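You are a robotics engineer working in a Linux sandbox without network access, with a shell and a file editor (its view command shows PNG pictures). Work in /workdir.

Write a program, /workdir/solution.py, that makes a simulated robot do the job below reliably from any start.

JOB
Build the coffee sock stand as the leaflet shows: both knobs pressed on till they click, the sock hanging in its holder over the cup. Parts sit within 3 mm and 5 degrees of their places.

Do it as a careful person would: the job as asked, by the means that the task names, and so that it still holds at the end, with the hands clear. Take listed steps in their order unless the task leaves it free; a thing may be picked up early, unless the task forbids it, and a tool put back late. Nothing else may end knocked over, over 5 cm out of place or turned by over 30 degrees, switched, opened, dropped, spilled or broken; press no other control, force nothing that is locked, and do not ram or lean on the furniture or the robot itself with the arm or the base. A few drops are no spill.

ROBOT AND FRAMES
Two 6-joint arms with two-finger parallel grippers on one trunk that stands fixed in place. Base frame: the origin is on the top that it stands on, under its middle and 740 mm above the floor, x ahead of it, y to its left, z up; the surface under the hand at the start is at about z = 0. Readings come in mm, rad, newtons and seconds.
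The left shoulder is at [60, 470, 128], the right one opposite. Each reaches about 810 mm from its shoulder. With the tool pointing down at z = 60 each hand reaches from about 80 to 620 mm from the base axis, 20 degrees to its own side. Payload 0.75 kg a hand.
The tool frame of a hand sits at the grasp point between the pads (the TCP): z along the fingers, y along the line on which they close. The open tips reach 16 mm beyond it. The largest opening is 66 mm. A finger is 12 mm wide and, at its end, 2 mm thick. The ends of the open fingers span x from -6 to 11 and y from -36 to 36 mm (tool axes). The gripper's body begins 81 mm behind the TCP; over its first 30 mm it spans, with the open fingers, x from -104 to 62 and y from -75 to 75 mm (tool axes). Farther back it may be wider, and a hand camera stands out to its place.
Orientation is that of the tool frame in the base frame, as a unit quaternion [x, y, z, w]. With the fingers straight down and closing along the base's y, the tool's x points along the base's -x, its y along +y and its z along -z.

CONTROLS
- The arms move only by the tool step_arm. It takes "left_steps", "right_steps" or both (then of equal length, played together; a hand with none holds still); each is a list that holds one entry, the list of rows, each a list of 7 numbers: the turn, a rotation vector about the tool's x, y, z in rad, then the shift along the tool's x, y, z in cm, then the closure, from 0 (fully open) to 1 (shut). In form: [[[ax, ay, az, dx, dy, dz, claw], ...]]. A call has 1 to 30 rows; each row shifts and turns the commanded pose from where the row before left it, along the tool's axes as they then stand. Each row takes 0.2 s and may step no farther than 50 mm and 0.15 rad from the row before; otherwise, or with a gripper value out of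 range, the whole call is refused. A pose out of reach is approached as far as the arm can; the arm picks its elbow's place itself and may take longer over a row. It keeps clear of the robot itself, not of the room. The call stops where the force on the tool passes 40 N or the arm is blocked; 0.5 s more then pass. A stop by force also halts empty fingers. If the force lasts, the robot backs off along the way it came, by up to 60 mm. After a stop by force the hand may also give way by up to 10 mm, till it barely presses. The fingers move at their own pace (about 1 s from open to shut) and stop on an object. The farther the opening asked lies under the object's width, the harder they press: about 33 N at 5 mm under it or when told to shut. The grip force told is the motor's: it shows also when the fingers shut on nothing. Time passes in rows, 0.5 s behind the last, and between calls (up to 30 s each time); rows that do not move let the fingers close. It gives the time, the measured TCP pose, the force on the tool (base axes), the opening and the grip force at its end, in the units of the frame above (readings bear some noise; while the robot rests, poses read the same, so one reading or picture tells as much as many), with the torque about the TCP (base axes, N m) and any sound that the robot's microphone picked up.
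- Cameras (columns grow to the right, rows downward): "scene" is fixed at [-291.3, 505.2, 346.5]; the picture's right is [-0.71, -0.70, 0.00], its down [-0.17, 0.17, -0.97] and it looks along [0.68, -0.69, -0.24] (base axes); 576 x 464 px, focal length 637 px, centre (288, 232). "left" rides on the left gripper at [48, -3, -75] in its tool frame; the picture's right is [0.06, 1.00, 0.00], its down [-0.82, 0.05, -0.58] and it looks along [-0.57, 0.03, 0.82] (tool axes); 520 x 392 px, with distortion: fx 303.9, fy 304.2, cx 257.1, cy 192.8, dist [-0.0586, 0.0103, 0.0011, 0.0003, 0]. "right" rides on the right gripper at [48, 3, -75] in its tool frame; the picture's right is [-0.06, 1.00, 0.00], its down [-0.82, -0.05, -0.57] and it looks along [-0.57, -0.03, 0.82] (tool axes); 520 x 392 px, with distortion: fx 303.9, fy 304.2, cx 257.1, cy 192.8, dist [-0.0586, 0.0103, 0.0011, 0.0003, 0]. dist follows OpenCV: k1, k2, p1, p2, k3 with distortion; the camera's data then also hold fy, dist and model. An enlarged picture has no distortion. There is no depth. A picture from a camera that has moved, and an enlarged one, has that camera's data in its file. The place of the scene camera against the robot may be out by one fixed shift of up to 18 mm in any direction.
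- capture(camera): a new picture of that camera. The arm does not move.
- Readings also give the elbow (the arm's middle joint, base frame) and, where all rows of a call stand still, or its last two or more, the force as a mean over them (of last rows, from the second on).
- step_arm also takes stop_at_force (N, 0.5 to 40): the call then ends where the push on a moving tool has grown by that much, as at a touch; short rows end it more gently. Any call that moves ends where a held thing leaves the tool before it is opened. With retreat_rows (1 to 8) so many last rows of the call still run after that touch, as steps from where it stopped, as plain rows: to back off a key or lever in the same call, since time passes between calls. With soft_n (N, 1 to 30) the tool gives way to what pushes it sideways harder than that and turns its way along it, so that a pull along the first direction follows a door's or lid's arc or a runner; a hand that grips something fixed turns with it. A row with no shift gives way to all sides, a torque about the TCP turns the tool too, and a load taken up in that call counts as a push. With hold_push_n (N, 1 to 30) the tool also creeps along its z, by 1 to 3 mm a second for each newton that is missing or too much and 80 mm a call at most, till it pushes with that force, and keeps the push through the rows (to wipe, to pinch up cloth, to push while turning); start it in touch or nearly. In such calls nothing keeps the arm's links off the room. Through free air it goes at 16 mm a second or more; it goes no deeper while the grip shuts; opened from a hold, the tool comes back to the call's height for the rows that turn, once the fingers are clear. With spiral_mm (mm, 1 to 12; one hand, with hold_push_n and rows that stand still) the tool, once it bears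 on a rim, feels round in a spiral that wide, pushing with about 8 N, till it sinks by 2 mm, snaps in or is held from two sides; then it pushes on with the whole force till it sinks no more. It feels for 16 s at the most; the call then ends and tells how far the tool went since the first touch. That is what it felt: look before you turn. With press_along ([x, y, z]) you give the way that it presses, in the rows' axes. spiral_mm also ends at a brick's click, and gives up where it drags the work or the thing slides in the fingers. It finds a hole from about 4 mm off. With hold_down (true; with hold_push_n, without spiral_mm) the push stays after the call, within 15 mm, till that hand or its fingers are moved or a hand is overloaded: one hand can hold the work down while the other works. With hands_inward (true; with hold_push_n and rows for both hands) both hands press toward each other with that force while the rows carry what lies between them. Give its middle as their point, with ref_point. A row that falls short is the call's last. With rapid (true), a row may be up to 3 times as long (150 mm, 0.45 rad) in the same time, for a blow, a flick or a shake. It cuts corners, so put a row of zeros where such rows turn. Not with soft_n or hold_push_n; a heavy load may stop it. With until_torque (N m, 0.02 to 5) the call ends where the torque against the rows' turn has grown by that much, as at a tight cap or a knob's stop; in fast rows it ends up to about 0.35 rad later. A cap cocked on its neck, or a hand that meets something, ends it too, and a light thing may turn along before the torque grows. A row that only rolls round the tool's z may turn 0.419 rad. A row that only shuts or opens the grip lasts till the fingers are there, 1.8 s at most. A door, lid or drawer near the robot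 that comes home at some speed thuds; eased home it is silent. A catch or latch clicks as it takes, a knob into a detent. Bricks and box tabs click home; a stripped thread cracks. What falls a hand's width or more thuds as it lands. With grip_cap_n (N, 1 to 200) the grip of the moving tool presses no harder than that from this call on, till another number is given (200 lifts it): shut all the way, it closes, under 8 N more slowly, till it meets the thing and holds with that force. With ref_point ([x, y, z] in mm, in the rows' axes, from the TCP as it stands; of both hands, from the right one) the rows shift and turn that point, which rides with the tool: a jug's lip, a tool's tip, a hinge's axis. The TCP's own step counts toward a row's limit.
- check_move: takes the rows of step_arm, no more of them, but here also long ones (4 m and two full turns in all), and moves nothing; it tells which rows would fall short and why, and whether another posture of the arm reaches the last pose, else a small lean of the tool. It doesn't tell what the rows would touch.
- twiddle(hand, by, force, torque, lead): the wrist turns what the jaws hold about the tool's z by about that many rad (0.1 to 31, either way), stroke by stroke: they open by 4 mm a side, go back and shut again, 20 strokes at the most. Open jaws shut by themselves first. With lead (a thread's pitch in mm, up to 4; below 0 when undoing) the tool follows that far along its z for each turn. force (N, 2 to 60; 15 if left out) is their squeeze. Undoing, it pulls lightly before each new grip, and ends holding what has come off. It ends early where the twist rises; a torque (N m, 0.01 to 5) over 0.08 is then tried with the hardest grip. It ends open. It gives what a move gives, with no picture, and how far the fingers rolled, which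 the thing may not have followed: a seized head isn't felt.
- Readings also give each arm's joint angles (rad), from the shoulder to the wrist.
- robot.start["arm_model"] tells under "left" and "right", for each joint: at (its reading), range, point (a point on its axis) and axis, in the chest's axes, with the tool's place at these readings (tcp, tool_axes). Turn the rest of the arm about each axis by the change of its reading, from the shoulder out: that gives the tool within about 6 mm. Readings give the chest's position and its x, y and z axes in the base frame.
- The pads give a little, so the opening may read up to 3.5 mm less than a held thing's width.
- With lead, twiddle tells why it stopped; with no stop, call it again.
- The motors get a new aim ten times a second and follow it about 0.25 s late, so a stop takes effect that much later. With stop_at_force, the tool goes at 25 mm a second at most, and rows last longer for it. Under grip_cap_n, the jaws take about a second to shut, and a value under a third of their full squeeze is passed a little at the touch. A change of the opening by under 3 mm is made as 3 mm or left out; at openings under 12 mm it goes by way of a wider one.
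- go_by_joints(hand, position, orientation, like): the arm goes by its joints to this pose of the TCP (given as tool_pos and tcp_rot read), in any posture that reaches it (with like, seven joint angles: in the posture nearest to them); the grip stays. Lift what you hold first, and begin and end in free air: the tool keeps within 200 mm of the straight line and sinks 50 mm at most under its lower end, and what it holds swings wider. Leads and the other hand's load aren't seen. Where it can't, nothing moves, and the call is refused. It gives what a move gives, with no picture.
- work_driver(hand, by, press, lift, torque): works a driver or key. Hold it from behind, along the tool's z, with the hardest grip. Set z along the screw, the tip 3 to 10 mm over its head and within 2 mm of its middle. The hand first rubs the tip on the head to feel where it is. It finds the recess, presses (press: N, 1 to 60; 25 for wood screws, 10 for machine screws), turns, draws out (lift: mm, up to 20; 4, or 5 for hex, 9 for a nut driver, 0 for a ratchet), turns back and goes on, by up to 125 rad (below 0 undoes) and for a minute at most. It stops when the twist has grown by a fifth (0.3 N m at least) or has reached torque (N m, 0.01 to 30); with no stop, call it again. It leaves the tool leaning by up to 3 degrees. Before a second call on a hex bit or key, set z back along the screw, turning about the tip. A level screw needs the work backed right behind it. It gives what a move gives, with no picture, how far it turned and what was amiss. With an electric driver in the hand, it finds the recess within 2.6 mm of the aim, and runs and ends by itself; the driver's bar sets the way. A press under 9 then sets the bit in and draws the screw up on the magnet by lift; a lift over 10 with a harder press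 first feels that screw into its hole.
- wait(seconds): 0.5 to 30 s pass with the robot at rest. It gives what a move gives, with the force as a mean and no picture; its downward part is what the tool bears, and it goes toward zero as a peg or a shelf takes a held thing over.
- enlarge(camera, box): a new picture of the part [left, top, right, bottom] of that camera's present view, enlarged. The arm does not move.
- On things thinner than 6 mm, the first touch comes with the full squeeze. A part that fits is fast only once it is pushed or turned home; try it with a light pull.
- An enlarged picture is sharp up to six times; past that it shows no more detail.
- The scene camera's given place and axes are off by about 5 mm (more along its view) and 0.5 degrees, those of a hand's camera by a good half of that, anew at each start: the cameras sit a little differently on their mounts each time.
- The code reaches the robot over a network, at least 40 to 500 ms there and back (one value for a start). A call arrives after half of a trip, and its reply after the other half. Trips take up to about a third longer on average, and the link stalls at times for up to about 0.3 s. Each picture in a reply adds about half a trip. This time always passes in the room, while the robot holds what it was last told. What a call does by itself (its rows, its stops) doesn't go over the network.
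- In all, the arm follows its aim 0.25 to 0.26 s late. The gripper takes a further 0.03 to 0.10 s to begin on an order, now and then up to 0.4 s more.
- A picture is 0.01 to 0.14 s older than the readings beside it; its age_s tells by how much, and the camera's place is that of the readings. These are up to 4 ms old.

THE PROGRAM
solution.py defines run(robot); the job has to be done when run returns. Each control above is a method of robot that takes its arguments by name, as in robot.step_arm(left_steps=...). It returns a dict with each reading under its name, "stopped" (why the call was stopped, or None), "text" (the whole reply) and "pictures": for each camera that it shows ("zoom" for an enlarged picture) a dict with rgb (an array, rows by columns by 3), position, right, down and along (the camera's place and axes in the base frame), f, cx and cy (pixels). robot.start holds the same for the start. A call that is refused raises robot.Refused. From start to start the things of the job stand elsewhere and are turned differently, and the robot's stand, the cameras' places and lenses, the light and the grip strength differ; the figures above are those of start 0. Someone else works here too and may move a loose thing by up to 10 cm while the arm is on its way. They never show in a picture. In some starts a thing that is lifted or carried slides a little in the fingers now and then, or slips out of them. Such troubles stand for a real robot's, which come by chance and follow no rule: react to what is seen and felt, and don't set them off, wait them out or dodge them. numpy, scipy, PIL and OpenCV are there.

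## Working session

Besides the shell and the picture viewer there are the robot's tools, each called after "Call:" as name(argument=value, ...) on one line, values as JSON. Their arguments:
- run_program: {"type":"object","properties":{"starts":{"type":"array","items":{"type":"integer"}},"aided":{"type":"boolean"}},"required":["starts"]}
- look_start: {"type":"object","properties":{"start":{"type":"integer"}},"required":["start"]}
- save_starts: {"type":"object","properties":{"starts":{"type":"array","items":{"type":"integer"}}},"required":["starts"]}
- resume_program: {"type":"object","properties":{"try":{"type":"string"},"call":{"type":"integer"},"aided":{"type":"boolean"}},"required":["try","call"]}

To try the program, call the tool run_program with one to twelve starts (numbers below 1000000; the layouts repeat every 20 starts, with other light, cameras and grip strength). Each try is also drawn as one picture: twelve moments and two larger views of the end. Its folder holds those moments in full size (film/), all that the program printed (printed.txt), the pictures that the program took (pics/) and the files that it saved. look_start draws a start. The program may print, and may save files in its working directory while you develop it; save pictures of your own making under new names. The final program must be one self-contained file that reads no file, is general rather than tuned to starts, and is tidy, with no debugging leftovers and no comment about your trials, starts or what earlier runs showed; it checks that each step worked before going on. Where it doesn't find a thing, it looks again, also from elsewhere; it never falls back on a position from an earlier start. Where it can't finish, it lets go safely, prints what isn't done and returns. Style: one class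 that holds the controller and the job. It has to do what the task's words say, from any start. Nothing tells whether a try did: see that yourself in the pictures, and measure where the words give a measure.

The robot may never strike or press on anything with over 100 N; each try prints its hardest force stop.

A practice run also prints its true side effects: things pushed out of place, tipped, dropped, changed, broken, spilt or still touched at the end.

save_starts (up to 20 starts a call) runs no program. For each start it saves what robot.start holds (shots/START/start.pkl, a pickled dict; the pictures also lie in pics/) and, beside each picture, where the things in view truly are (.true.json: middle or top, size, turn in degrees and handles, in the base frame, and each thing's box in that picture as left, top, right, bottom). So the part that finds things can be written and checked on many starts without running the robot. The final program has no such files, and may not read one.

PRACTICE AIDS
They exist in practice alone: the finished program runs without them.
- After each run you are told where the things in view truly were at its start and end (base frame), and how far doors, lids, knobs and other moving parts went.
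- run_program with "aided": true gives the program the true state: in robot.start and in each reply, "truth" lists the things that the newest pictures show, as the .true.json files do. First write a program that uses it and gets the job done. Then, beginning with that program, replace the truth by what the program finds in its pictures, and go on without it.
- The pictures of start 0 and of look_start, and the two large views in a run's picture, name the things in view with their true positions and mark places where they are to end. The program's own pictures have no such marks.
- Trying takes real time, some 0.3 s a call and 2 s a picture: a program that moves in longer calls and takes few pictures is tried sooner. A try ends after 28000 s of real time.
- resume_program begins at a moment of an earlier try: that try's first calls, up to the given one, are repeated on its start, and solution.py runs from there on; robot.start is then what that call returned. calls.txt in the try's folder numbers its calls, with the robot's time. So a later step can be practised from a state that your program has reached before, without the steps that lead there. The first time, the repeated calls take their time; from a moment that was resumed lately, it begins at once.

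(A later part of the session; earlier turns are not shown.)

```bash
cd /workdir/runs/024_start20; grep -n -B14 -A12 "TROUBLE.*no longer" log.txt | cut -c1-190 | sed -E 's/ su-1 \[0\. 0\. 0\.\] \[0\. 0\. 0\.\]//'; cd ../024_start22;  grep -n -B4 -A8 "TROUBLE.*no way" log.txt | cut -c1-190
```

```text
81-  #60 t138 r 3 relax [ 259.3 -134.2   48.7] lag [ 2  9  0  3  3 -4] F [-2 -3  3] w 6.9   
82-  #61 t141 r 7 set_width [ 259.3 -134.2   48.7] lag [2 9 0 3 3 0] F [-3 -2  1] w 27.9   
83-  #62 t144 r 7 glide [ 257.2 -133.5  102.1] lag [ -2 -24  -7   4   4  -3] F [ 0  0 -5] w 27.9   
84-  #63 t147 r 7 set_width [ 257.6 -133.6  102.9] lag [ -2 -22  -7   6   4  -3] F [ 0  1 -4] w 65.9   
85-  #64 t149 r 8 travel [ 198.7 -199.8  182.3] lag [ -6 -12   1  10   2 -11] F [4 6 2] w 65.9   
86-#65 R base ok s0.90 n394 sl16 su3 [-1.2 -0.6  0.6] [-0.8  2.3 -0.7] -> (238.7 -107.4 -0.1) y31.8 t1.0 T(239 -103 18 -147 0)
87-PLAN base right cost 0.0 az -62 dip 89 [ 1.2 -1.1  1.6 -0.   1.  -0.1] az 64 dip 90 [ 1.2 -1.1  1.6 -0.   1.   0.1] 0.0s
88-  #66 t153 r 7 set_width [ 198.  -200.8  182.4] lag [ -6 -10  -1   7   2 -11] F [3 6 2] w 27.9   
89-  #67 t155 r 7 travel [207.3 -97.  107. ] lag [ -3  11 -11   8   6  -7] F [-3 -7 -1] w 27.9   
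90-#68 R base ok s0.93 n238 sl8 su2 [0.2 0.3 0.1] [ 0.3 -0.9 -1. ] -> (238.7 -107.9 -0.2) y31.7 t0.9 T(239 -103 18 -147 0)
91-  #69 t158 r 4 glide [206.8 -95.6  64.5] lag [-2 11  5  8 -2 -2] F [0 2 3] w 27.9   
92-#70 R base FAIL s0.02 n4 sl5 -> (238.7 -107.9 -0.2) y31.7 t0.9
93-#70 R base FAIL s0.23 n47 sl19 -> (238.7 -107.9 -0.2) y31.7 t0.9
94-  #71 t162 r 7 glide [205.2 -95.  116.2] lag [ -5 -26  -7  10   6  -9] F [ 0 -1 -4] w 27.9   
95:TROUBLE RuntimeError: the base is no longer where it was ['set_base', 'take']
96-  #72 t163 l 3 relax [218.7 310.  333.5] lag [-4  2  0  5  3 -3] F [ 1 -3  2] w 66.0   
97-  #73 t165 r 3 relax [205.9 -95.2 117. ] lag [-2 -7 -5  7  3 -5] F [ 0 -4 -2] w 27.9   
98-  #74 t169 r 15 travel [ 220.9 -307.3  327. ] lag [-7  2 -5  6 11  1] F [2 3 3] w 27.9   
99-  #75 t172 r 7 set_width [ 220.9 -308.7  326.8] lag [-3  2 -5  6  6  2] F [1 2 2] w 65.9   
100-  #76 t174 r 9 travel [ 199.3 -196.7  179.7] lag [ 0 18 -2  6  4 -4] F [1 0 5] w 65.9   
101-#77 R base FAIL s0.03 n13 sl9 -> (238.7 -107.9 -0.2) y31.7 t0.9
102-#77 R base FAIL s0.27 n114 sl21 -> (238.7 -107.9 -0.2) y31.7 t0.9
103-  #78 t178 r 6 travel [ 183.7 -226.6  277.6] lag [ -7  18 -16   5  10  -6] F [-2 -6 -6] w 65.9   
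104-#80 R base ok s0.94 n370 sl122 su3 [-0.9 -0.6 -4.9] [ 3.5  4.7 -0.7] -> (284.5 -92.6 -0.1) y31.2 t0.3 T(288 -91 18 -148 0)
105-SPOT base True score 0.34 4.0s
106-  #81 t185 r 12 travel [ 315.4 -188.2  178.8] lag [-4 10  2  4 -1 -7] F [0 0 3] w 65.9   
107-#82 R base ok s0.89 n387 sl19 su1 [ 0.3 -0.1 -0.5] [ 3.4 -0.9  0.7] -> (286.7 -93.6 0.1) y30.7 t0.2 T(288 -91 18 -148 0)
535-  #439 t628 l 7 set_width [221.7 309.4 334.9] lag [ 2  6 -9  1 13  7] F [-1  1 -2] w 65.6   
536-  #440 t631 l 10 travel [212.3 359.  143.8] lag [ -6  13  -4   6 -10  -4] F [ 5 -3  3] w 65.6   
537-#441 L knob ok s0.94 n100 sl13 su3 [1.5 2.6 1.4] [-1.  -0.6  5.3] -> (274.3 307.8 4.8) y-0.7 t1.7 T(275 305 24 -90 0)
538-PLAN knob none 0.4s
539:TROUBLE RuntimeError: no way to take the knob to its place ['install']
540-  #442 t647 l 3 relax [212.  359.5 143. ] lag [-2  9 -5  3 -2 -4] F [ 5 -2  3] w 65.6   
541-  #443 t650 l 10 travel [219.4 310.3 327.2] lag [ -3  28 -24   3   8   3] F [-2  4 -7] w 65.6   
542-  #444 t651 r 3 relax [ 225.1 -308.9  328.8] lag [13  7 -5 -8  3 11] F [1 2 0] w 65.8   
543-  #445 t653 l 10 travel [215.9 356.6 148.5] lag [-7  6 -3  4 -2 -5] F [ 5 -4  3] w 65.6   
544-#446 L knob ok s0.93 n96 sl8 su2 [1.1 1.8 0.5] [-1.  -0.2  2.1] -> (274.0 307.7 5.9) y-0.6 t1.5 T(275 305 24 -90 0)
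545-PLAN knob left cost 4.1 az -16 dip 73 [-0.7 -1.5  2.3  0.3  0.5 -0.7] az -85 dip 75 [-1.3 -1.   0.9 -0.   1.4  0.1] 0.4s
546-  #447 t656 l 7 set_width [216.1 357.3 148.3] lag [-7  6 -3  2 -2 -5] F [ 3 -1  3] w 43.6   
547-  #448 t658 l 7 travel [253.8 310.5  84.6] lag [ 7 22 -6  0 -1 10] F [0 0 5] w 43.6   
```

```bash
cd /workdir/runs; ls 024_start22 | grep -v "^m[0-9]"| tr '\n' ' '; cat 024_start22/printed.txt; for r in 20 21 22 30; do echo == $r; awk '/PLAN cup/{f=1} /PLAN holder/{f=0} f' 024_start$r/log.txt | grep -oE " w [0-9.]+" | uniq | tr -d '\n' | cut -c1-200; echo; grep PLAN 024_start$r/log.txt | cut -c1-140; done; tail -32 024_start22/log.txt | cut -c1-170 | grep -v "^  #" | head -14
```

```text
calls.txt film film.png kept.pkl log.txt pics printed.txt sent.pkl solution.py state_0.pkl state_1.pkl state_2.pkl state_3.pkl state_4.pkl state_5.pkl state_6.pkl state_7.pkl v006.png v013.png v019.png v021.png v024.png v026.png v515.png views.pkl no way to take the knob to its place; trying again
the right arm was stopped: stopped in row 10 (right hand): the held thing left the tool; the commanded pose is now the measured one; trying again
== 20
 w 19.9 w 5.2 w 5.1 w 65.8 w 5.1 w 20.1 w 65.8 w 20.1 w 65.8 w 20.1 w 4.7 w 4.6 w 65.8 w 4.6 w 19.6 w 65.8 w 19.6 w 65.8

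PLAN base right cost 0.1 az 179 dip 90 [ 0.9 -0.9  1.2  0.   1.2 -0.9] az 34 dip 90 [ 1.  -1.1  1.7 -0.   1.   0.4] 0.0s
PLAN base right cost 0.0 az -62 dip 89 [ 1.2 -1.1  1.6 -0.   1.  -0.1] az 64 dip 90 [ 1.2 -1.1  1.6 -0.   1.   0.1] 0.0s
PLAN base right cost 0.0 az 79 dip 90 [ 1.1 -1.   1.5  0.   1.1 -0.2] az 64 dip 90 [ 1.2 -1.1  1.6 -0.   1.   0.1] 0.0s
PLAN post left cost 0.7 az -1 dip 55 [-1.1 -1.3  1.4  0.6  1.2 -1.3] az -71 dip 55 [-1.1 -0.9  1.  -0.1  0.9  0.1] 0.1s
PLAN post left cost 0.5 az -45 dip 55 [-0.8 -1.6  1.8 -0.   0.7  0.1] az -86 dip 55 [-1.4 -0.9  0.9 -0.1  1.   0.2] 0.1s
PLAN cup left cost 1.8 az -106 dip 48 [-0.7 -1.1  1.8 -1.   0.8  1.8] az -56 dip 48 [-1.3 -0.9  1.4  0.5  0.5 -0.7] 1.0s
PLAN cup left cost 1.8 az -54 dip 48 [-1.3 -0.9  1.4  0.6  0.5 -0.8] az -56 dip 48 [-1.3 -0.9  1.4  0.5  0.5 -0.7] 1.5s
PLAN holder right cost 0.2 az 29 dip 90 [ 0.6 -1.8  2.5 -0.   0.9  1.8] az 37 dip 90 [ 1.  -1.3  1.3 -0.   1.6  0.4] 0.2s
== 21
 w 19.6 w 4.9 w 4.8 w 4.2 w 65.9 w 4.2 w 20.2 w 65.9 w 20.2 w 65.9

PLAN base right cost 0.0 az 103 dip 90 [ 1.2 -0.9  1.2  0.   1.2  0.3] az 64 dip 90 [ 1.1 -0.9  1.4  0.   1.1 -0. ] 0.0s
PLAN post left cost 0.3 az 1 dip 55 [-1.2 -1.5  1.7  0.6  1.2 -1.4] az -57 dip 55 [-1.1 -1.1  1.2  0.1  0.9 -0.2] 0.1s
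PLAN post left cost 0.0 az -44 dip 55 [-0.8 -1.9  2.1  0.   0.8 -0. ] az -86 dip 55 [-1.3 -1.1  1.2 -0.1  0.8  0.2] 0.1s
PLAN cup left cost 2.1 az -100 dip 55 [-0.8 -1.4  2.2 -0.9  0.6  1.6] az -57 dip 55 [-1.2 -1.   1.5  0.3  0.5 -0.5] 1.3s
PLAN holder right cost 0.3 az -60 dip 75 [ 1.2 -1.6  2.3 -0.2  1.   2.5] az 36 dip 75 [ 1.1 -1.3  1.3 -0.1  1.3  0.5] 0.2s
== 22
 w 20.5 w 4.4 w 66.0 w 4.4 w 19.6 w 66.0 w 19.6 w 66.0 w 19.6 w 5.3 w 66.0 w 5.3 w 5.1 w 5.3 w 20.2 w 66.0 w 20.2 w 66.0

PLAN base right cost 0.2 az 63 dip 90 [ 1.  -0.7  1.1  0.   1.3  0.9] az 34 dip 90 [ 1.2 -0.8  1.2 -0.   1.2  0.6] 0.0s
PLAN base left cost 0.1 az 100 dip 90 [-1.3 -0.8  1.2  0.   1.2  0.6] az -101 dip 90 [-1.3 -0.8  1.2 -0.   1.2  0.5] 0.0s
PLAN post left cost 0.2 az -1 dip 55 [-0.8 -1.5  1.7  0.5  1.  -1.1] az -55 dip 55 [-1.1 -1.2  1.4  0.1  0.8 -0.2] 0.1s
PLAN post left cost 0.0 az -30 dip 55 [-0.4 -1.7  1.9 -0.1  0.7  0.1] az -85 dip 55 [-1.3 -1.3  1.4 -0.1  0.8  0.2] 0.1s
PLAN cup left cost 6.1 az 63 dip 55 [-1.  -0.9  1.4  0.5  1.5 -2.3] az -85 dip 55 [-1.2 -1.2  1.7 -0.4  0.5  0.6] 1.5s
PLAN cup right cost 2.5 az 123 dip 48 [ 1.  -1.   1.6  0.9  0.9 -1.7] az 125 dip 48 [ 1.  -1.   1.6  0.9  1.  -1.7] 1.9s
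PLAN holder right cost 0.4 az -51 dip 59 [ 1.1 -1.2  2.  -0.6  1.1  2.3] az 55 dip 60 [ 1.2 -1.2  1.3 -0.1  1.   0.2] 0.2s
PLAN knob left cost 4.6 az -166 dip 60 [-0.4 -1.   1.7 -0.3  1.4  2.7] az -70 dip 60 [-1.  -1.2  1.2 -0.1  1.   0.2] 0.6s
PLAN knob none 0.4s
PLAN knob left cost 4.1 az -16 dip 73 [-0.7 -1.5  2.3  0.3  0.5 -0.7] az -85 dip 75 [-1.3 -1.   0.9 -0.   1.4  0.1] 0.4s
PLAN sock right cost 0.8 az 24 dip 59 [ 0.6 -1.4  1.9 -0.2  0.6 -1. ] az 65 dip 59 [ 1.1 -1.3  1.4  0.   1.  -1.3] 0.0s
PLAN sock right cost 0.8 az 22 dip 59 [ 0.6 -1.4  1.9 -0.2  0.6 -0.9] az 64 dip 59 [ 1.1 -1.3  1.4  0.   1.  -1.3] 0.0s
== 30
 w 20.2 w 4.5 w 65.8 w 4.5 w 19.6 w 65.8 w 19.6 w 65.8

PLAN base right cost 0.0 az 92 dip 90 [ 1.1 -0.8  1.2  0.   1.2  0.8] az 64 dip 90 [ 1.1 -0.8  1.2 -0.   1.2  0. ] 0.1s
PLAN post left cost 0.3 az 1 dip 55 [-1.  -1.6  1.8  0.6  1.1 -1.2] az -57 dip 55 [-1.1 -1.2  1.3  0.1  0.8 -0.1] 0.1s
PLAN post left cost 0.0 az -30 dip 55 [-0.6 -1.9  2.   0.   0.8 -0.1] az -73 dip 55 [-1.4 -1.2  1.3  0.1  0.8 -0.2] 0.1s
PLAN cup left cost 2.6 az -130 dip 55 [-0.6 -1.4  2.1 -0.7  1.1  2.1] az -88 dip 55 [-1.2 -1.1  1.6 -0.4  0.5  0.6] 1.4s
PLAN holder right cost 0.4 az -67 dip 75 [ 1.1 -1.5  2.2 -0.2  1.   2.5] az 36 dip 75 [ 1.2 -1.2  1.1 -0.1  1.4  0.6] 0.2s
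PLAN knob left cost 6.9 az 177 dip 77 [-0.6 -1.3  2.  -0.1  1.   2.8] az -58 dip 75 [-1.1 -0.9  0.7  0.   1.5 -0.1] 0.4s
PLAN knob right cost 6.7 az 18 dip 45 [ 1.3 -1.1  1.1 -0.7  1.1  1.2] az 17 dip 45 [ 1.3 -1.1  1.1 -0.7  1.1  1.2] 0.6s
#568 L sock FAIL s0.80 n442 sl5 su212 [4.4 4.4 2.1] [-3.2 -1.3  6.3] -> (242.3 7.0 214.9) y-44.5 t1.0 T(262 -19 178 -42 7)
#568 L sock FAIL s0.53 n443 sl26 su-1 [0. 0. 0.] [0. 0. 0.] -> (242.3 7.0 214.9) y-44.5 t1.0 T(262 -19 178 -42 7)
MISFIT sock {'beside': 5.0, 'over': -1.9, 'lean': 1.0, 'spin': 0.5} [ 2.9  4.1 -1.9]
MISFIT sock {'beside': 5.0, 'over': -1.9, 'lean': 1.0, 'spin': 0.5} [ 2.9  4.1 -1.9]
#569 L sock FAIL s0.79 n441 sl5 su216 [4.5 4.4 2.2] [-3.2 -1.3  6.3] -> (242.3 7.0 214.9) y-44.5 t1.0 T(262 -19 178 -42 7)
#569 L sock FAIL s0.53 n440 sl26 su-1 [0. 0. 0.] [0. 0. 0.] -> (242.3 7.0 214.9) y-44.5 t1.0 T(262 -19 178 -42 7)
#573 L holder FAIL s0.90 n113 sl3 su38 [0.3 0.1 0.2] [-0.4  0.5 -1.1] -> (239.4 3.0 204.8) y-160.3 t0.1 T(240 -1 211 20 0)
#573 L holder ok s0.81 n114 sl19 su1 [0.3 0.  0.2] [-0.4  0.5 -1.1] -> (238.7 4.2 204.2) y-160.1 t0.3 T(240 -1 211 20 0)
#573 L sock ok s0.51 n450 sl8 su2 [0.5 0.4 2.5] [-0.9  2.7  0.8] -> (239.0 4.2 216.8) y-42.5 t0.6 T(265 -23 178 -42 0)
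MISFIT sock {'beside': 0.4, 'over': 0.7, 'lean': 0.6, 'spin': 2.5} [0.2 0.3 0.7]
left offset [ 0.1 -0.3  0.5  0.3 -0.   2.1] wob [ 0. -0.  0.  0. -0.  0.] sh [ 58.9 471.6 128.4] mount [ 42.7  -3.3 -69.5]
right offset [-1.2 -0.1 -0.2  4.5  0.  -1.6] wob [ 0. -0. -0.  0. -0.  0.] sh [  60.4 -471.1  125.5] mount [ 46.2   1.9 -74.1]
    base (238.6 3.0 -1.4) y-160.0 t0.1
    cup (237.7 2.9 28.9) y-44.0 t0.2
```

```bash
cd /workdir/work; cat src/30_vision.py
```

```text
# ---------------------------------------------------------------------------
# Pictures
# ---------------------------------------------------------------------------

# Each paint's redness, blueness, range of brightness, and the spreads of the first two.
TINTS = np.zeros((17, 6))
TINTS[:] = (0.0, 0.0, 0.0, 6.0, 1.0, 1.0)
TINTS[ORANGE] = (0.68, -0.88, 3.7, 4.9, 0.10, 0.26)
TINTS[BLUE] = (-0.30, 0.40, 3.6, 5.0, 0.17, 0.16)
TINTS[YELLOW] = (0.31, -1.22, 3.9, 5.3, 0.10, 0.22)
TINTS[BROWN] = (0.68, -0.74, 3.5, 4.6, 0.10, 0.20)
TINTS[SIDE] = (0.82, -0.62, 3.5, 4.7, 0.16, 0.20)
TINTS[DARK] = (0.45, -0.30, 2.4, 3.3, 0.35, 0.28)
TINTS[RED] = (0.94, -0.52, 3.7, 4.9, 0.13, 0.17)
TINTS[CLOTH] = (0.15, -0.21, 4.5, 5.5, 0.07, 0.08)
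TINTS[ENAMEL] = (-0.15, 0.36, 3.7, 5.0, 0.13, 0.15)
TINTS[LINING] = (0.16, -0.15, 2.4, 5.3, 0.10, 0.10)
TINTS[STEEL] = (0.11, -0.12, 3.3, 4.9, 0.10, 0.10)
TINTS[BOARD] = (0.05, -0.17, 4.1, 5.2, 0.07, 0.07)
TINTS[BLACK] = (0.14, -0.11, 2.8, 4.15, 0.08, 0.07)
TINTS[GREY] = (0.12, -0.10, 2.6, 4.7, 0.08, 0.07)
TINTS[SHADOW] = (0.16, -0.15, 2.4, 3.9, 0.15, 0.15)
TINTS[TAN] = (0.45, -0.58, 3.8, 4.8, 0.10, 0.14)


def camera_pose(picture):
    left, _, right = np.linalg.svd(np.column_stack([picture[k] for k in ("right", "down", "along")]))
    return pose(picture["position"], left @ right)


def camera_view(picture, frame):
    """The geometry of a picture taken from this pose."""
    return Bag(frame=frame, eye=frame[:3, 3], size=np.array(np.shape(picture["rgb"])[1::-1]),
               focal=np.array([picture["f"], picture.get("fy", picture["f"])], float),
               centre=np.array([picture["cx"], picture["cy"]], float) - 0.5,
               lens=np.array(picture.get("dist", np.zeros(5)), float))


def make_view(picture, frame):
    rgb = cv2.GaussianBlur(np.asarray(picture["rgb"], np.float32), (0, 0), 0.6)
    return Bag(**vars(camera_view(picture, frame)), rgb=rgb, maps={})


def project(view, points):
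    """Pixel of each point; what is behind the camera or far to its side lands outside."""
    local = (np.asarray(points, float) - view.eye) @ view.frame[:3, :3]
    depth = np.maximum(local[..., 2], 1e-3)
    x, y = np.clip(local[..., 0] / depth, -2, 2), np.clip(local[..., 1] / depth, -2, 2)
    k1, k2, p1, p2, k3 = view.lens
    rr = x * x + y * y
    swell = 1 + rr * (k1 + rr * (k2 + rr * k3))
    bent = np.stack([x * swell + 2 * p1 * x * y + p2 * (rr + 2 * x * x),
                     y * swell + 2 * p2 * x * y + p1 * (rr + 2 * y * y)], -1)
    return bent * view.focal + view.centre


def rays_at(view, pixels):
    flat = (np.reshape(pixels, (-1, 1, 2)) - view.centre) / view.focal
    flat = cv2.undistortPoints(flat, np.eye(3), view.lens)[:, 0]
    return unit(np.column_stack([flat, np.ones(len(flat))]) @ view.frame[:3, :3].T)


def inside(view, pixels, margin=0):
    return np.all((pixels >= margin) & (pixels <= view.size - 1 - margin), -1)


def sample(image, pixels):
    pixels = np.asarray(pixels, np.float32)
    return cv2.remap(image, pixels[..., 0], pixels[..., 1], cv2.INTER_LINEAR,
                     borderMode=cv2.BORDER_REPLICATE)


def tint(rgb):
    """Redness against green, blueness against green, and brightness, all logarithmic."""
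    log = np.log(rgb + 12.0)
    return np.stack([log[..., 0] - log[..., 1], log[..., 2] - log[..., 1], log.mean(-1)], -1)


def unlikeness(tints, paint):
    """How many spreads each tint lies from a paint; brightness counts only outside its range."""
    red, blue, dim, bright, red_spread, blue_spread = np.moveaxis(TINTS[paint], -1, 0)
    light = (tints[..., 2] - np.clip(tints[..., 2], dim, bright)) / 0.15
    return np.sqrt(((tints[..., 0] - red) / red_spread) ** 2
                   + ((tints[..., 1] - blue) / blue_spread) ** 2 + light ** 2)


def likeness(tints, paint):
    return 1 / (1 + (unlikeness(tints, paint) / 2) ** 4)


def paint_map(view, paint):
    if paint not in view.maps:
        view.maps[paint] = cv2.GaussianBlur(likeness(tint(view.rgb), paint).astype(np.float32), (0, 0), 1)
    return view.maps[paint]


def visible_edges(view, shape, frame, others, spacing, margin=4):
    """The edge points of a shape that this view shows, with the paints on their two sides."""
    distance = np.linalg.norm(frame[:3, 3] - view.eye)
    points, tangents = shape_edges(shape, frame, view.eye, max(spacing * distance / view.focal[0], 1.0))
    pixels = project(view, points)
    keep = inside(view, pixels, margin)
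    points, tangents, pixels = points[keep], tangents[keep], pixels[keep]
    reach = np.linalg.norm(points - view.eye, axis=1)
    across = unit(np.cross(tangents, points - view.eye))
    step = across * np.clip(1.2 * reach / view.focal[0], 0.45, 0.9)[:, None]
    sides = np.vstack([points - step, points + step])
    rays = unit(sides - view.eye)
    depth, paint = cast([(shape, frame)], view.eye, rays)
    depth, paint = depth.reshape(2, -1) - reach, paint.reshape(2, -1)
    along = unit(project(view, points + 0.1 * tangents) - pixels)
    normal = along[:, ::-1] * [1, -1]
    normal *= np.sign(np.sum(normal * (project(view, points + step) - pixels), 1))[:, None]
    keep = (depth.max(0) > -3) & (np.abs(depth.min(0) + 5) < 10) & (paint[0] != paint[1])
    keep[keep] = cast(others, view.eye, unit(points[keep] - view.eye))[0] > reach[keep] - 2.5
    return Bag(points=points[keep], pixels=pixels[keep], normal=normal[keep], paint=paint[:, keep])


def match_edges(view, edges, reach):
    """For each edge point: how far along its normal the picture shows that edge, how well,
    and whether the black robot hides the place."""
    offsets = np.arange(-reach - 3, reach + 4, dtype=float)
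    line = edges.pixels[:, None] + offsets[None, :, None] * edges.normal[:, None]
    sideways = edges.normal[:, None, ::-1] * [1, -1]
    colour = sum(sample(view.rgb, line + s * sideways) for s in (-1.2, 0, 1.2)) / 3
    tints = tint(colour)
    sides = (tints[:, :-6] + tints[:, 1:-5]) / 2, (tints[:, 5:-1] + tints[:, 6:]) / 2
    fitting, leaning, black = 1.0, 0.0, [likeness(side, BLACK) for side in sides]
    for paint, own, other, dark in zip(edges.paint, sides, sides[::-1], black):
        known = (paint != NONE)[:, None]
        off = unlikeness(own, paint[:, None])
        fitting = fitting * np.where(known, 1 / (1 + (off / 3) ** 4), 1 - 0.5 * dark)
        leaning = leaning + known * (unlikeness(other, paint[:, None]) - off)
    fitting = 0.1 + 0.9 * fitting * np.clip(0.3 + 0.7 * leaning, 0, 1)
    change = (tints[:, 2:] - tints[:, :-2]) * [1, 1, 0.5]
    slope = np.linalg.norm(change, axis=-1)
    mid, low, high = slope[:, 2:-2], slope[:, 1:-3], slope[:, 3:-1]
    score = fitting * mid / (mid + 0.15) * (mid >= low) * (mid >= high) * inside(view, line[:, 3:-3], 2)
    best = (score * np.exp(-0.5 * (offsets[3:-3] / reach) ** 2)).argmax(1)
    rows = np.arange(len(best))
    near = colour[rows[:, None], best[:, None] + np.arange(7)]
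    level = near[:, 1:-1].mean(1) + 12
    way = (near[:, 5] - near[:, 1]) / level
    way = (way - 0.7 * way.mean(1, keepdims=True)) / level
    steep = np.einsum("nsc,nc->ns", near[:, 2:] - near[:, :-2], way)
    peak = 1 + steep[:, 1:4].argmax(1)
    low, mid, high = (steep[rows, peak + k] for k in (-1, 0, 1))
    fine = peak - 2 + np.clip(0.5 * (high - low) / np.maximum(2 * mid - low - high, 1e-9), -0.5, 0.5)
    hidden = np.minimum(black[0][:, reach], black[1][:, reach]) > 0.5
    return offsets[3 + best] + fine, score[rows, best], hidden


def slide_shape(view, shape, frame, others, reach):
    """Slides a shape's outline over the picture, up to reach mm, to where its paints fit best."""
    per_mm = view.focal[0] / np.linalg.norm(frame[:3, 3] - view.eye)
    edges = visible_edges(view, shape, frame, others, 6.0, -reach * per_mm / 2)
    if len(edges.points) < 8:
        return 0.0, frame
    stride = max(1.5, reach * per_mm / 20)
    steps = stride * np.arange(-int(reach * per_mm / stride), int(reach * per_mm / stride) + 1)
    shifts = np.stack(np.meshgrid(steps, steps), -1).reshape(-1, 2)
    total = np.zeros(len(shifts))
    gap = max(2.0, stride) * edges.normal
    for paint in np.setdiff1d(edges.paint, [NONE]):
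        for side, sign in ((0, -1), (1, 1)):
            mine = edges.paint[side] == paint
            if mine.any():
                own, other = (sample(paint_map(view, paint), (edges.pixels + s * gap)[mine, None] + shifts)
                              for s in (sign, -sign))
                total += np.maximum(own - other, -0.2).sum(0)
    best = total.argmax()
    middle = edges.pixels.mean(0)
    rays = rays_at(view, [middle, middle + shifts[best]])
    return total[best] / (np.sum(edges.paint != NONE) + 10), turned(frame, turn_between(*rays), view.eye)


def exposure(view, shape, frame, others):
    """The share of a shape's edges that lies in this view and is not hidden."""
    shown, whole = (len(visible_edges(view, shape, frame, bodies, 4.0, margin).points)
                    for bodies, margin in ((others, 4), ((), -1000)))
    return shown / max(whole, 1)


def on_level(view, rays, height):
    return view.eye + rays * (height - view.eye[2]) / np.minimum(rays[..., 2:], -1e-3)


def search_shape(view, thing, rest, others, middle, radius):
    """Tries a thing, resting so, wherever the picture shows its paint about the middle.
    Gives the score and pose of each try."""
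    height, tries = carry(rest.pose, rest.mark)[2] + BOARD_TOP / 2, []
    patches = np.argwhere(paint_map(view, thing.paint) > 0.35)[:, ::-1]
    spots = on_level(view, rays_at(view, patches), height) if len(patches) else np.zeros((0, 3))
    spots = spots[np.linalg.norm((spots - middle)[:, :2], axis=1) < radius]
    for tile in 45 * np.unique(np.round(spots[:, :2] / 45), axis=0):
        for yaw in rest.yaws:
            frame = pose(yaw=yaw) @ rest.pose
            frame = shifted(frame, (*tile, height) - carry(frame, rest.mark))
            score, slid = slide_shape(view, rest.sketch or thing.shape, frame, others, 30)
            spot = on_level(view, carry(slid, rest.mark) - view.eye, height)
            tries.append(Bag(score=score, pose=shifted(frame, spot - (*tile, height)), rest=rest))
    return tries


def turn_to_handle(view, thing, frame, others):
    """Fits a thing's round body, and turns it to where the picture shows its handle."""
    body = [part for part in thing.shape if not any(part is each for each in thing.handle)]
    fitted = fit_shape([view], body, frame, others, 8, 3, 1).pose

    def score(yaw):
        edges = visible_edges(view, thing.handle, fitted @ pose(yaw=yaw), [*others, (body, fitted)], 3.0)
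        return match_edges(view, edges, 4)[1].sum() / (len(edges.points) + 10) if len(edges.points) else 0.0

    return frame @ pose(yaw=max(range(0, 360, 3), key=score))


def edge_slopes(view, points, normal, pivot):
    """How far each edge point moves along its normal for a turn about the pivot and a shift."""
    pixels = project(view, points)
    by_shift = np.column_stack([np.sum((project(view, points + 0.01 * axis) - pixels) * normal, 1)
                                for axis in np.eye(3)]) / 0.01
    return np.hstack([np.cross(points - pivot, by_shift), by_shift])


def fit_shape(views, shape, guess, others=(), slack=10.0, lean=6.0, spin=10.0):
    """Moves a shape from the guess till its edges lie on those in the views.

    slack (mm), lean and spin (degrees) say how far off the guess may be. A seventh unknown
    lets the outline be a little fatter or thinner than the model's."""
    frame, fat, search = guess, 0.0, slack
    prior = np.array([*np.radians([lean, lean, spin]), slack, slack, slack, 0.2]) ** -2.0
    for _ in range(12):
        found, finest = [], True
        for view in views:
            edges = visible_edges(view, shape, frame, others, 4.0)
            if len(edges.points):
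                per_mm = view.focal[0] / np.linalg.norm(edges.points - view.eye, axis=1)
                edges.view, edges.grain = view, np.maximum(1.0, 0.45 * per_mm)
                edges.outward = per_mm * np.diff((edges.paint == NONE).astype(float), axis=0)[0]
                edges.slopes = np.column_stack([edge_slopes(view, edges.points, edges.normal, frame[:3, 3]),
                                                edges.outward]) / edges.grain[:, None]
                least = 3 * np.median(edges.grain)
                edges.reach = int(np.clip(search * np.median(per_mm), least, 60))
                finest &= edges.reach <= least
                offset, edges.score, edges.hidden = match_edges(view, edges, edges.reach)
                edges.seen = edges.pixels + offset[:, None] * edges.normal
                found.append(edges)
        if not found:
            return Bag(pose=guess, support=0.0, count=0, telling=0, found=found)
        start = frame
        for width in (1.0, 0.6, 0.35, 0.25, 0.25):
            for e in found:
                pixels = project(e.view, carry(frame @ inverse(start), e.points))
                e.miss = (np.sum((e.seen - pixels) * e.normal, 1) - fat * e.outward) / e.grain
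                e.weight = e.score / (1 + (e.miss / np.maximum(width * e.reach / e.grain, 1.0)) ** 2) ** 2
            slopes, miss, weight = (np.concatenate([vars(e)[key] for e in found]) for key in ("slopes", "miss", "weight"))
            drift = np.array([*turn_vector(frame @ inverse(guess)), *(frame[:3, 3] - guess[:3, 3]), fat])
            normal_matrix = slopes.T @ (slopes * weight[:, None]) + np.diag(prior)
            move = np.linalg.solve(normal_matrix, slopes.T @ (weight * miss) - drift * prior)
            frame, fat = shifted(turned(frame, move[:3], frame[:3, 3]), move[3:6]), fat + move[6]
        moved = max(np.abs(carry(frame @ inverse(start), e.points) - e.points).max() for e in found)
        if finest and moved < 0.1:
            break
        search = min(search, max(0.55 * search, moved))
    good = (np.abs(miss) < 1.2) & (np.concatenate([e.score for e in found]) > 0.15)
    shown = good | ~np.concatenate([e.hidden for e in found])
    telling = np.abs(slopes[:, :3] @ frame[:3, 2]) > 12 * np.linalg.norm(slopes[:, 3:6], axis=1)
    support = good.sum() / max(1, shown.sum())
    if spin > 10:
        support = min(support, (np.sum(good & telling) + 5) / (np.sum(shown & telling) + 5))
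    return Bag(pose=frame, support=support, count=int(good.sum()), telling=np.sum(good & telling), cover=np.linalg.inv(normal_matrix)[:6, :6],
               found=found, good=good, fat=fat)
```

```bash
cd /workdir/runs; for r in 20 22; do echo == $r; awk '/PLAN cup/{f=1} /PLAN holder/{f=0} f' 024_start$r/log.txt | grep -E "cup|set_width|sink" | cut -c1-150 | sed -E 's/ su-1 \[0\. 0\. 0\.\] \[0\. 0\. 0\.\]//; s/ lag \[[^]]*\]//' | head -32; done
```

```text
== 20
PLAN cup left cost 1.8 az -106 dip 48 [-0.7 -1.1  1.8 -1.   0.8  1.8] az -56 dip 48 [-1.3 -0.9  1.4  0.5  0.5 -0.7] 1.0s
  #255 t481 l 7 set_width [242.7 141.7 162.6] F [0 0 4] w 19.9   
#257 L cup ok s0.81 n236 sl9 su13 [-0.3 -0.3 -3.3] [ 1.1 -0.3 -0.3] -> (279.1 93.5 9.7) y-97.0 t0.3 T(276 79 39 -95 0)
#259 L cup ok s0.85 n186 sl5 su1 [-0.1 -0.1 -0. ] [-0.2  0.7  0.5] -> (279.0 93.7 9.9) y-97.0 t0.3 T(276 79 39 -95 0)
  #263 t495 l 7 set_width [306.4  88.4  69.4] F [-3  2  0] w 5.2   
#267 L cup ok s0.70 n146 sl10 su2 [-0.1  0.2 -0. ] [ 2.   1.  -0.6] -> (281.3 94.0 45.0) y-98.2 t0.1 T(278 80 74 -100 1)
#269 L cup ok s0.63 n130 sl3 su0 [-0.1  0.  -0. ] [-0.1  0.4  0.1] -> (239.0 -100.2 65.1) y-46.4 t0.6 T(252 -110 94 -47 0)
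#274 L cup ok s0.69 n114 sl3 su0 [-0.2 -0.1 -0. ] [ 0.1 -0.2  0. ] -> (239.1 -104.9 50.1) y-46.3 t0.7 T(251 -115 79 -47 1)
#275 R cup ok s0.79 n223 sl4 su2 [-0.3  0.3 -0.8] [0.3 1.3 0. ] -> (238.8 -104.6 50.7) y-46.9 t0.7 T(251 -115 79 -47 1)
#278 R cup ok s0.80 n222 sl4 su1 [-0.1  0.2  0.1] [ 0.6  0.8 -0.7] -> (237.3 -103.6 43.5) y-46.3 t1.5 T(250 -113 72 -46 2)
MISFIT cup {'beside': 1.2, 'over': 13.9, 'lean': 1.5, 'spin': 0.4} [ 0.4 -1.1 13.9]
  #279 t522 l 4 sink [256.8 -84.5  95.3] F [-1  3  1] w 5.1   
  #280 t524 l 4 sink [256.5 -84.9  90.7] F [0 4 6] w 5.1   
  #281 t525 l 4 sink [256.3 -84.8  90. ] F [-1  0  4] w 5.1   
#282 R cup ok s0.70 n189 sl5 su11 [-0.4  0.9  2.1] [-0.3 -0.5  0.5] -> (235.6 -101.5 30.8) y-45.4 t1.0 T(249 -111 59 -46 1)
MISFIT cup {'beside': 1.6, 'over': 1.2, 'lean': 1.0, 'spin': 0.5} [-1.3  1.   1.2]
MISFIT cup {'beside': 1.6, 'over': 1.2, 'lean': 1.0, 'spin': 0.5} [-1.3  1.   1.2]
#283 R cup ok s0.70 n189 sl3 su4 [-0.2  0.4  1.1] [-0.3 -0.2 -0.1] -> (235.5 -101.6 30.8) y-45.0 t1.2 T(249 -111 59 -46 1)
  #285 t532 l 7 set_width [256.2 -84.4  89.9] F [ 0  2 -1] w 20.1   
#287 R cup ok s0.71 n217 sl8 su4 [0.4 1.  4.3] [-1.6  1.2  1.3] -> (235.8 -101.6 30.8) y-41.9 t0.9 T(250 -111 59 -44 0)
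MISFIT cup {'beside': 1.9, 'over': 1.2, 'lean': 0.9, 'spin': 4.1} [-1.4  1.3  1.2]
#291 R cup ok s0.78 n384 sl9 su28 [-0.1 -0.8 -3.3] [ 0.6  2.3 -0.8] -> (236.4 -101.3 30.5) y-43.7 t0.1 T(250 -111 59 -44 0)
PLAN cup left cost 1.8 az -54 dip 48 [-1.3 -0.9  1.4  0.6  0.5 -0.8] az -56 dip 48 [-1.3 -0.9  1.4  0.5  0.5 -0.7] 1.5s
#294 L cup ok s0.71 n196 sl7 su30 [-0.  -0.2 -3.9] [ 0.1  0.8 -0.1] -> (236.8 -100.9 30.2) y-44.7 t0.2 T(250 -111 59 -44 0)
#296 L cup ok s0.69 n163 sl5 su2 [-0.2 -0.1  0. ] [-0.2 -1.6  0.3] -> (236.7 -101.1 30.2) y-44.7 t0.2 T(250 -111 59 -44 0)
  #300 t569 l 7 set_width [256.  -83.6  91.2] F [-2  6  1] w 4.7   
#304 L cup ok s0.60 n105 sl10 su15 [-5.4  0.1  0. ] [ -0.2 -10.8  -0.7] -> (234.3 -113.7 66.9) y-42.0 t5.8 T(246 -114 99 -53 5)
#306 L cup ok s0.67 n114 sl4 su6 [-0.3 -0.5  0. ] [ 0.2 -2.7 -1.1] -> (235.4 -104.3 70.5) y-46.9 t1.1 T(246 -107 103 -57 1)
#311 L cup ok s0.75 n106 sl3 su8 [-0.1  0.1 -0. ] [0.4 1.  0.1] -> (238.7 -104.2 49.9) y-45.7 t0.5 T(249 -107 82 -56 1)
#312 R cup FAIL s0.80 n219 sl4 su123 [  1.6   0.  -10.8] [ 1.1 10.3  2.9] -> (238.7 -104.2 49.9) y-45.7 t0.5 T(249 -107 82 -56 1)
#312 R cup ok s0.64 n217 sl26 su7 [  1.6   0.  -10.9] [ 1.1 10.4  2.9] -> (239.5 -94.3 53.1) y-56.5 t1.4 T(249 -107 82 -56 1)
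#315 R cup ok s0.84 n239 sl7 su2 [-0.3 -0.2  0.3] [1.8 0.1 0.2] -> (238.7 -104.6 46.5) y-45.9 t4.5 T(250 -113 77 -46 5)
== 22
PLAN cup left cost 6.1 az 63 dip 55 [-1.  -0.9  1.4  0.5  1.5 -2.3] az -85 dip 55 [-1.2 -1.2  1.7 -0.4  0.5  0.6] 1.5s
  #245 t343 l 7 set_width [265.  279.7 165.8] F [ 2 -1  4] w 20.5   
#247 L cup ok s0.86 n247 sl9 su3 [0.4 0.  1. ] [-0.5  1.6 -0.3] -> (317.2 208.3 9.6) y104.0 t0.1 T(315 222 39 103 0)
#249 L cup ok s0.84 n184 sl5 su1 [0.2 0.  0. ] [-0.3  0.7  0.3] -> (317.2 208.5 9.7) y104.0 t0.1 T(315 222 39 103 0)
  #252 t356 l 7 set_width [340.1 194.   70.8] F [ 1 -2  3] w 4.4   
#256 L cup ok s0.78 n155 sl10 su2 [0.6 0.6 0.4] [-0.1 -1.5  0.8] -> (316.9 208.8 46.5) y105.2 t1.1 T(314 221 75 106 1)
#259 L cup ok s0.74 n143 sl3 su0 [-0. -0.  0.] [-0.1  0.3  0.1] -> (238.7 4.3 65.0) y-45.5 t1.0 T(252 -12 95 -45 1)
#264 L cup ok s0.66 n105 sl2 su0 [ 0.1 -0.1  0. ] [0.  0.2 0. ] -> (241.3 2.3 49.6) y-44.9 t0.5 T(254 -15 79 -45 1)
#265 R cup ok s0.80 n220 sl4 su7 [-0.7  0.2  1.3] [-0.7  0.8 -0.2] -> (240.6 2.7 49.9) y-43.8 t0.6 T(254 -15 79 -45 1)
#267 R cup ok s0.81 n221 sl4 su3 [-0.4  0.2  0.3] [-0.   0.3 -1.2] -> (239.5 3.0 42.1) y-44.2 t1.8 T(253 -14 72 -45 2)
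MISFIT cup {'beside': 1.6, 'over': 13.6, 'lean': 1.8, 'spin': 0.8} [ 1.  -1.3 13.6]
  #268 t381 l 4 sink [212.6   5.   96.5] F [-1  0  1] w 4.4   
  #269 t382 l 4 sink [212.4   5.   90. ] F [ 0 -1  3] w 4.4   
  #270 t384 l 4 sink [212.4   5.   90.1] F [1 1 4] w 4.4   
  #271 t385 l 4 sink [212.5   5.1  90. ] F [-2  4  5] w 4.4   
  #272 t386 l 4 sink [212.3   4.9  90.2] F [-1  2  7] w 4.4   
  #273 t388 l 4 sink [212.6   4.6  90.3] F [-4  9  8] w 4.4   
  #274 t389 l 4 sink [212.5   4.6  89.4] F [-1  4 12] w 4.4   
#275 R cup ok s0.77 n207 sl5 su7 [-0.3  0.5  1.6] [-1.2 -1.4  1.5] -> (238.3 4.5 29.9) y-43.3 t0.6 T(253 -14 59 -46 1)
MISFIT cup {'beside': 0.4, 'over': 1.4, 'lean': 0.6, 'spin': 1.7} [-0.3  0.2  1.4]
MISFIT cup {'beside': 0.4, 'over': 1.4, 'lean': 0.6, 'spin': 1.7} [-0.3  0.2  1.4]
#276 R cup ok s0.76 n203 sl3 su2 [0.  0.3 0.8] [-0.7 -0.8  0.6] -> (238.1 4.3 29.9) y-43.0 t0.6 T(253 -14 59 -46 1)
  #278 t394 l 7 set_width [212.4   4.   90. ] F [0 1 0] w 19.6   
#280 R cup ok s0.75 n234 sl8 su2 [-0.1  0.4 -1.1] [-1.7  2.2  0.7] -> (237.3 5.5 29.3) y-46.1 t0.3 T(250 -13 59 -48 0)
MISFIT cup {'beside': 2.6, 'over': 0.9, 'lean': 0.3, 'spin': 1.1} [-1.7  1.9  0.9]
  #283 t406 l 7 set_width [216.1 311.4 332.6] F [ 0 -1 -6] w 66.0   
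#285 L cup ok s0.72 n276 sl8 su6 [-0.2 -0.9 -1.2] [ 1.4 -2.7 -0.1] -> (237.4 5.1 29.7) y-46.7 t0.2 T(250 -13 59 -48 0)
PLAN cup right cost 2.5 az 123 dip 48 [ 1.  -1.   1.6  0.9  0.9 -1.7] az 125 dip 48 [ 1.  -1.   1.6  0.9  1.  -1.7] 1.9s
  #287 t418 r 7 set_width [ 219.5 -308.7  327.2] F [ 1  0 -3] w 19.6   
#289 R cup ok s0.86 n221 sl7 su2 [ 0.4 -0.1  0.2] [-0.2  2.2 -0.3] -> (237.5 5.4 29.4) y-46.7 t0.2 T(250 -13 59 -48 0)
#291 R cup ok s0.84 n182 sl4 su2 [0.2 0.  0.2] [-0.9  1.3  0.2] -> (237.6 5.6 29.3) y-46.7 t0.1 T(250 -13 59 -48 0)
  #295 t431 r 7 set_width [217.9 -11.2  88.5] F [-4 -6  0] w 5.3   
```

```bash
cd /workdir/runs; awk '/PLAN sock/{f++} f>=1' 024_start22/log.txt | cut -c1-160 | sed -E 's/ su-1 \[0\. 0\. 0\.\] \[0\. 0\. 0\.\]//; s/ lag \[[^]]*\]//' | sed -n '8,16p;42,92p'
```

```text
  #503 t733 r 5 glide [ 413.7 -252.4  127.9] F [-5 -3  0] w 35.6   
  #504 t734 r 3 settle [ 417.1 -252.1  128.8] F [-5 -2 -1] w 35.6   
  #505 t737 r 7 set_width [ 417.5 -252.8  128.8] F [-5 -3  0] w 13.0   
  #506 t738 r 3 relax [ 417.  -252.1  128.6] F [-1  0  0] w 13.0   
  #507 t741 r 17 glide [ 414.7 -253.1  201.2] F [1 0 2] w 0.0   STOP stopped in row 10 (right hand): the held thing left the tool; the command
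TROUBLE RuntimeError: the right arm was stopped: stopped in row 10 (right hand): the held thing left the tool; the commanded pose is now the measured one ['inst
  #508 t742 l 3 relax [222.5 306.9 328.4] F [0 0 1] w 44.4   
  #509 t744 r 3 relax [ 414.7 -253.1  201.2] F [2 0 2] w 0.0   
  #510 t746 r 7 set_width [ 414.7 -253.1  201.2] F [1 1 0] w 36.1   
  #536 t799 r 15 travel [283.7 -44.9 355.9] F [ 4 10  7] w 13.0   
#537 R sock ok s0.81 n232 sl4 su0 [-0.1  0.1 -0.1] [-0.1  0.3 -0.2] -> (238.0 6.2 337.7) y-44.6 t0.3 T(261 -19 299 -44 1)
  #538 t802 l 7 set_width [223.  306.5 328.5] F [ 2 -1  3] w 66.0   
  #539 t804 l 10 travel [197.7 115.8 285.8] F [1 0 4] w 66.0   
#540 L holder ok s0.82 n256 sl7 su1 [ 0.1 -0.1 -0.3] [-0.   0.1  0.7] -> (239.5 3.1 204.7) y-160.3 t0.2 T(240 -1 211 20 0)
#541 R holder ok s0.85 n227 sl8 su3 [0.4 0.1 0.1] [ 0.8 -1.7  0.2] -> (239.5 3.0 204.6) y-160.3 t0.2 T(240 -1 211 20 0)
  #542 t808 r 15 glide [285.  -49.7 252.7] F [3 7 3] w 13.0   
#543 R holder FAIL s0.73 n16 sl6 -> (239.5 3.0 204.6) y-160.3 t0.2 T(240 -1 211 20 0)
#543 R holder FAIL s0.42 n19 sl20 -> (239.5 3.0 204.6) y-160.3 t0.2 T(240 -1 211 20 0)
#543 R sock ok s0.78 n222 sl3 su0 [-0.1  0.1 -0. ] [-0.1  0.3 -0.1] -> (240.0 2.1 234.7) y-45.4 t0.1 T(264 -25 195 -45 1)
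#544 L holder ok s0.78 n139 sl3 su18 [0.5 0.3 0.3] [-0.7 -0.8 -0.7] -> (239.4 3.0 204.6) y-160.3 t0.1 T(240 -1 211 20 0)
#544 L sock ok s0.72 n413 sl6 su9 [1.1 0.3 0.8] [-1.2  1.1  0.7] -> (238.6 3.4 235.6) y-45.0 t0.7 T(264 -25 195 -45 1)
  #545 t811 r 3 settle [285.7 -51.1 242.4] F [4 9 3] w 13.0   
  #546 t812 r 2 settle [284.8 -49.8 242.9] F [4 8 2] w 13.0   
  #547 t813 r 2 settle [284.8 -49.8 242.9] F [2 6 1] w 13.0   
  #548 t814 r 2 settle [282.5 -48.7 243.5] F [4 8 2] w 13.0   
  #549 t815 r 2 settle [285.  -50.9 242.9] F [ 0  1 -2] w 13.0   
  #550 t816 r 2 settle [284.9 -50.9 242.9] F [ 1  1 -3] w 13.0   
  #551 t817 r 2 settle [284.1 -48.8 243.9] F [1 5 0] w 13.0   
  #552 t818 r 2 settle [284.2 -48.8 243.9] F [3 5 1] w 13.0   
  #553 t819 r 2 settle [285.5 -49.5 243.8] F [1 6 0] w 13.0   
  #554 t820 r 2 settle [285.7 -48.9 244.3] F [2 5 2] w 13.0   
#555 L sock ok s0.75 n430 sl5 su3 [0.5 0.2 0.4] [-0.9  0.5  1.1] -> (239.0 3.0 227.8) y-44.2 t1.2 T(264 -25 187 -44 1)
  #556 t821 r 2 settle [283.7 -49.4 244.1] F [3 7 1] w 13.0   
  #557 t822 r 2 settle [285.7 -50.6 243.9] F [3 5 0] w 13.0   
  #558 t823 r 2 settle [284.6 -50.3 243.7] F [2 5 0] w 13.0   
  #559 t824 r 2 settle [284.1 -50.7 243.4] F [ 2  2 -2] w 13.0   
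  #560 t826 r 2 settle [284.6 -49.4 244.2] F [ 3  4 -1] w 13.0   
#561 L sock ok s0.71 n407 sl4 su2 [ 0.3  0.  -0.4] [-0.1  0.5  0.5] -> (238.5 2.3 227.3) y-44.4 t1.1 T(264 -26 187 -44 1)
MISFIT sock {'beside': 1.1, 'over': 10.6, 'lean': 1.1, 'spin': 0.6} [-0.9 -0.7 10.6]
  #562 t827 r 4 sink [284.1 -47.9 244.1] F [-3 -4 -2] w 13.0   
  #563 t829 r 4 sink [285.1 -46.3 240.3] F [0 0 3] w 13.0   
  #564 t830 r 4 sink [286.3 -45.4 235.8] F [-4 -8  0] w 13.0   
  #565 t832 r 4 sink [286.7 -44.8 234.1] F [-4 -8  2] w 13.0   
  #566 t833 r 4 sink [287.2 -44.  233.5] F [-2 -2  8] w 13.0   
  #567 t834 r 4 sink [288.4 -44.3 232.1] F [-2 -5  6] w 13.0   
#568 L sock FAIL s0.80 n442 sl5 su212 [4.4 4.4 2.1] [-3.2 -1.3  6.3] -> (242.3 7.0 214.9) y-44.5 t1.0 T(262 -19 178 -42 7)
#568 L sock FAIL s0.53 n443 sl26 -> (242.3 7.0 214.9) y-44.5 t1.0 T(262 -19 178 -42 7)
MISFIT sock {'beside': 5.0, 'over': -1.9, 'lean': 1.0, 'spin': 0.5} [ 2.9  4.1 -1.9]
MISFIT sock {'beside': 5.0, 'over': -1.9, 'lean': 1.0, 'spin': 0.5} [ 2.9  4.1 -1.9]
#569 L sock FAIL s0.79 n441 sl5 su216 [4.5 4.4 2.2] [-3.2 -1.3  6.3] -> (242.3 7.0 214.9) y-44.5 t1.0 T(262 -19 178 -42 7)
#569 L sock FAIL s0.53 n440 sl26 -> (242.3 7.0 214.9) y-44.5 t1.0 T(262 -19 178 -42 7)
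  #570 t837 r 3 relax [289.  -44.7 231.9] F [ 0 -1  5] w 13.0   
  #571 t840 r 7 set_width [288.7 -44.6 231.6] F [1 1 4] w 36.1   
  #572 t842 r 7 glide [274.8 -72.2 272.8] F [ 0  0 -5] w 36.1   
#573 L holder FAIL s0.90 n113 sl3 su38 [0.3 0.1 0.2] [-0.4  0.5 -1.1] -> (239.4 3.0 204.8) y-160.3 t0.1 T(240 -1 211 20 0)
#573 L holder ok s0.81 n114 sl19 su1 [0.3 0.  0.2] [-0.4  0.5 -1.1] -> (238.7 4.2 204.2) y-160.1 t0.3 T(240 -1 211 20 0)
#573 L sock ok s0.51 n450 sl8 su2 [0.5 0.4 2.5] [-0.9  2.7  0.8] -> (239.0 4.2 216.8) y-42.5 t0.6 T(265 -23 178 -42 0)
MISFIT sock {'beside': 0.4, 'over': 0.7, 'lean': 0.6, 'spin': 2.5} [0.2 0.3 0.7]
  #574 t845 l 10 travel [222.4 307.8 328.2] F [-1 -1 -4] w 66.0   
  #575 t850 r 22 travel [ 221.7 -308.4  332.5] F [3 4 5] w 36.1   
```

```bash
cd /workdir/runs/024_start22; python -c "
import cv2,numpy as np
a=[cv2.imread(f) for f in ['m573_l_sock.jpg','m568_l_sock.jpg']]
cv2.imwrite('/tmp/a.png',np.hstack(a))"
```

```text
(no output)
```

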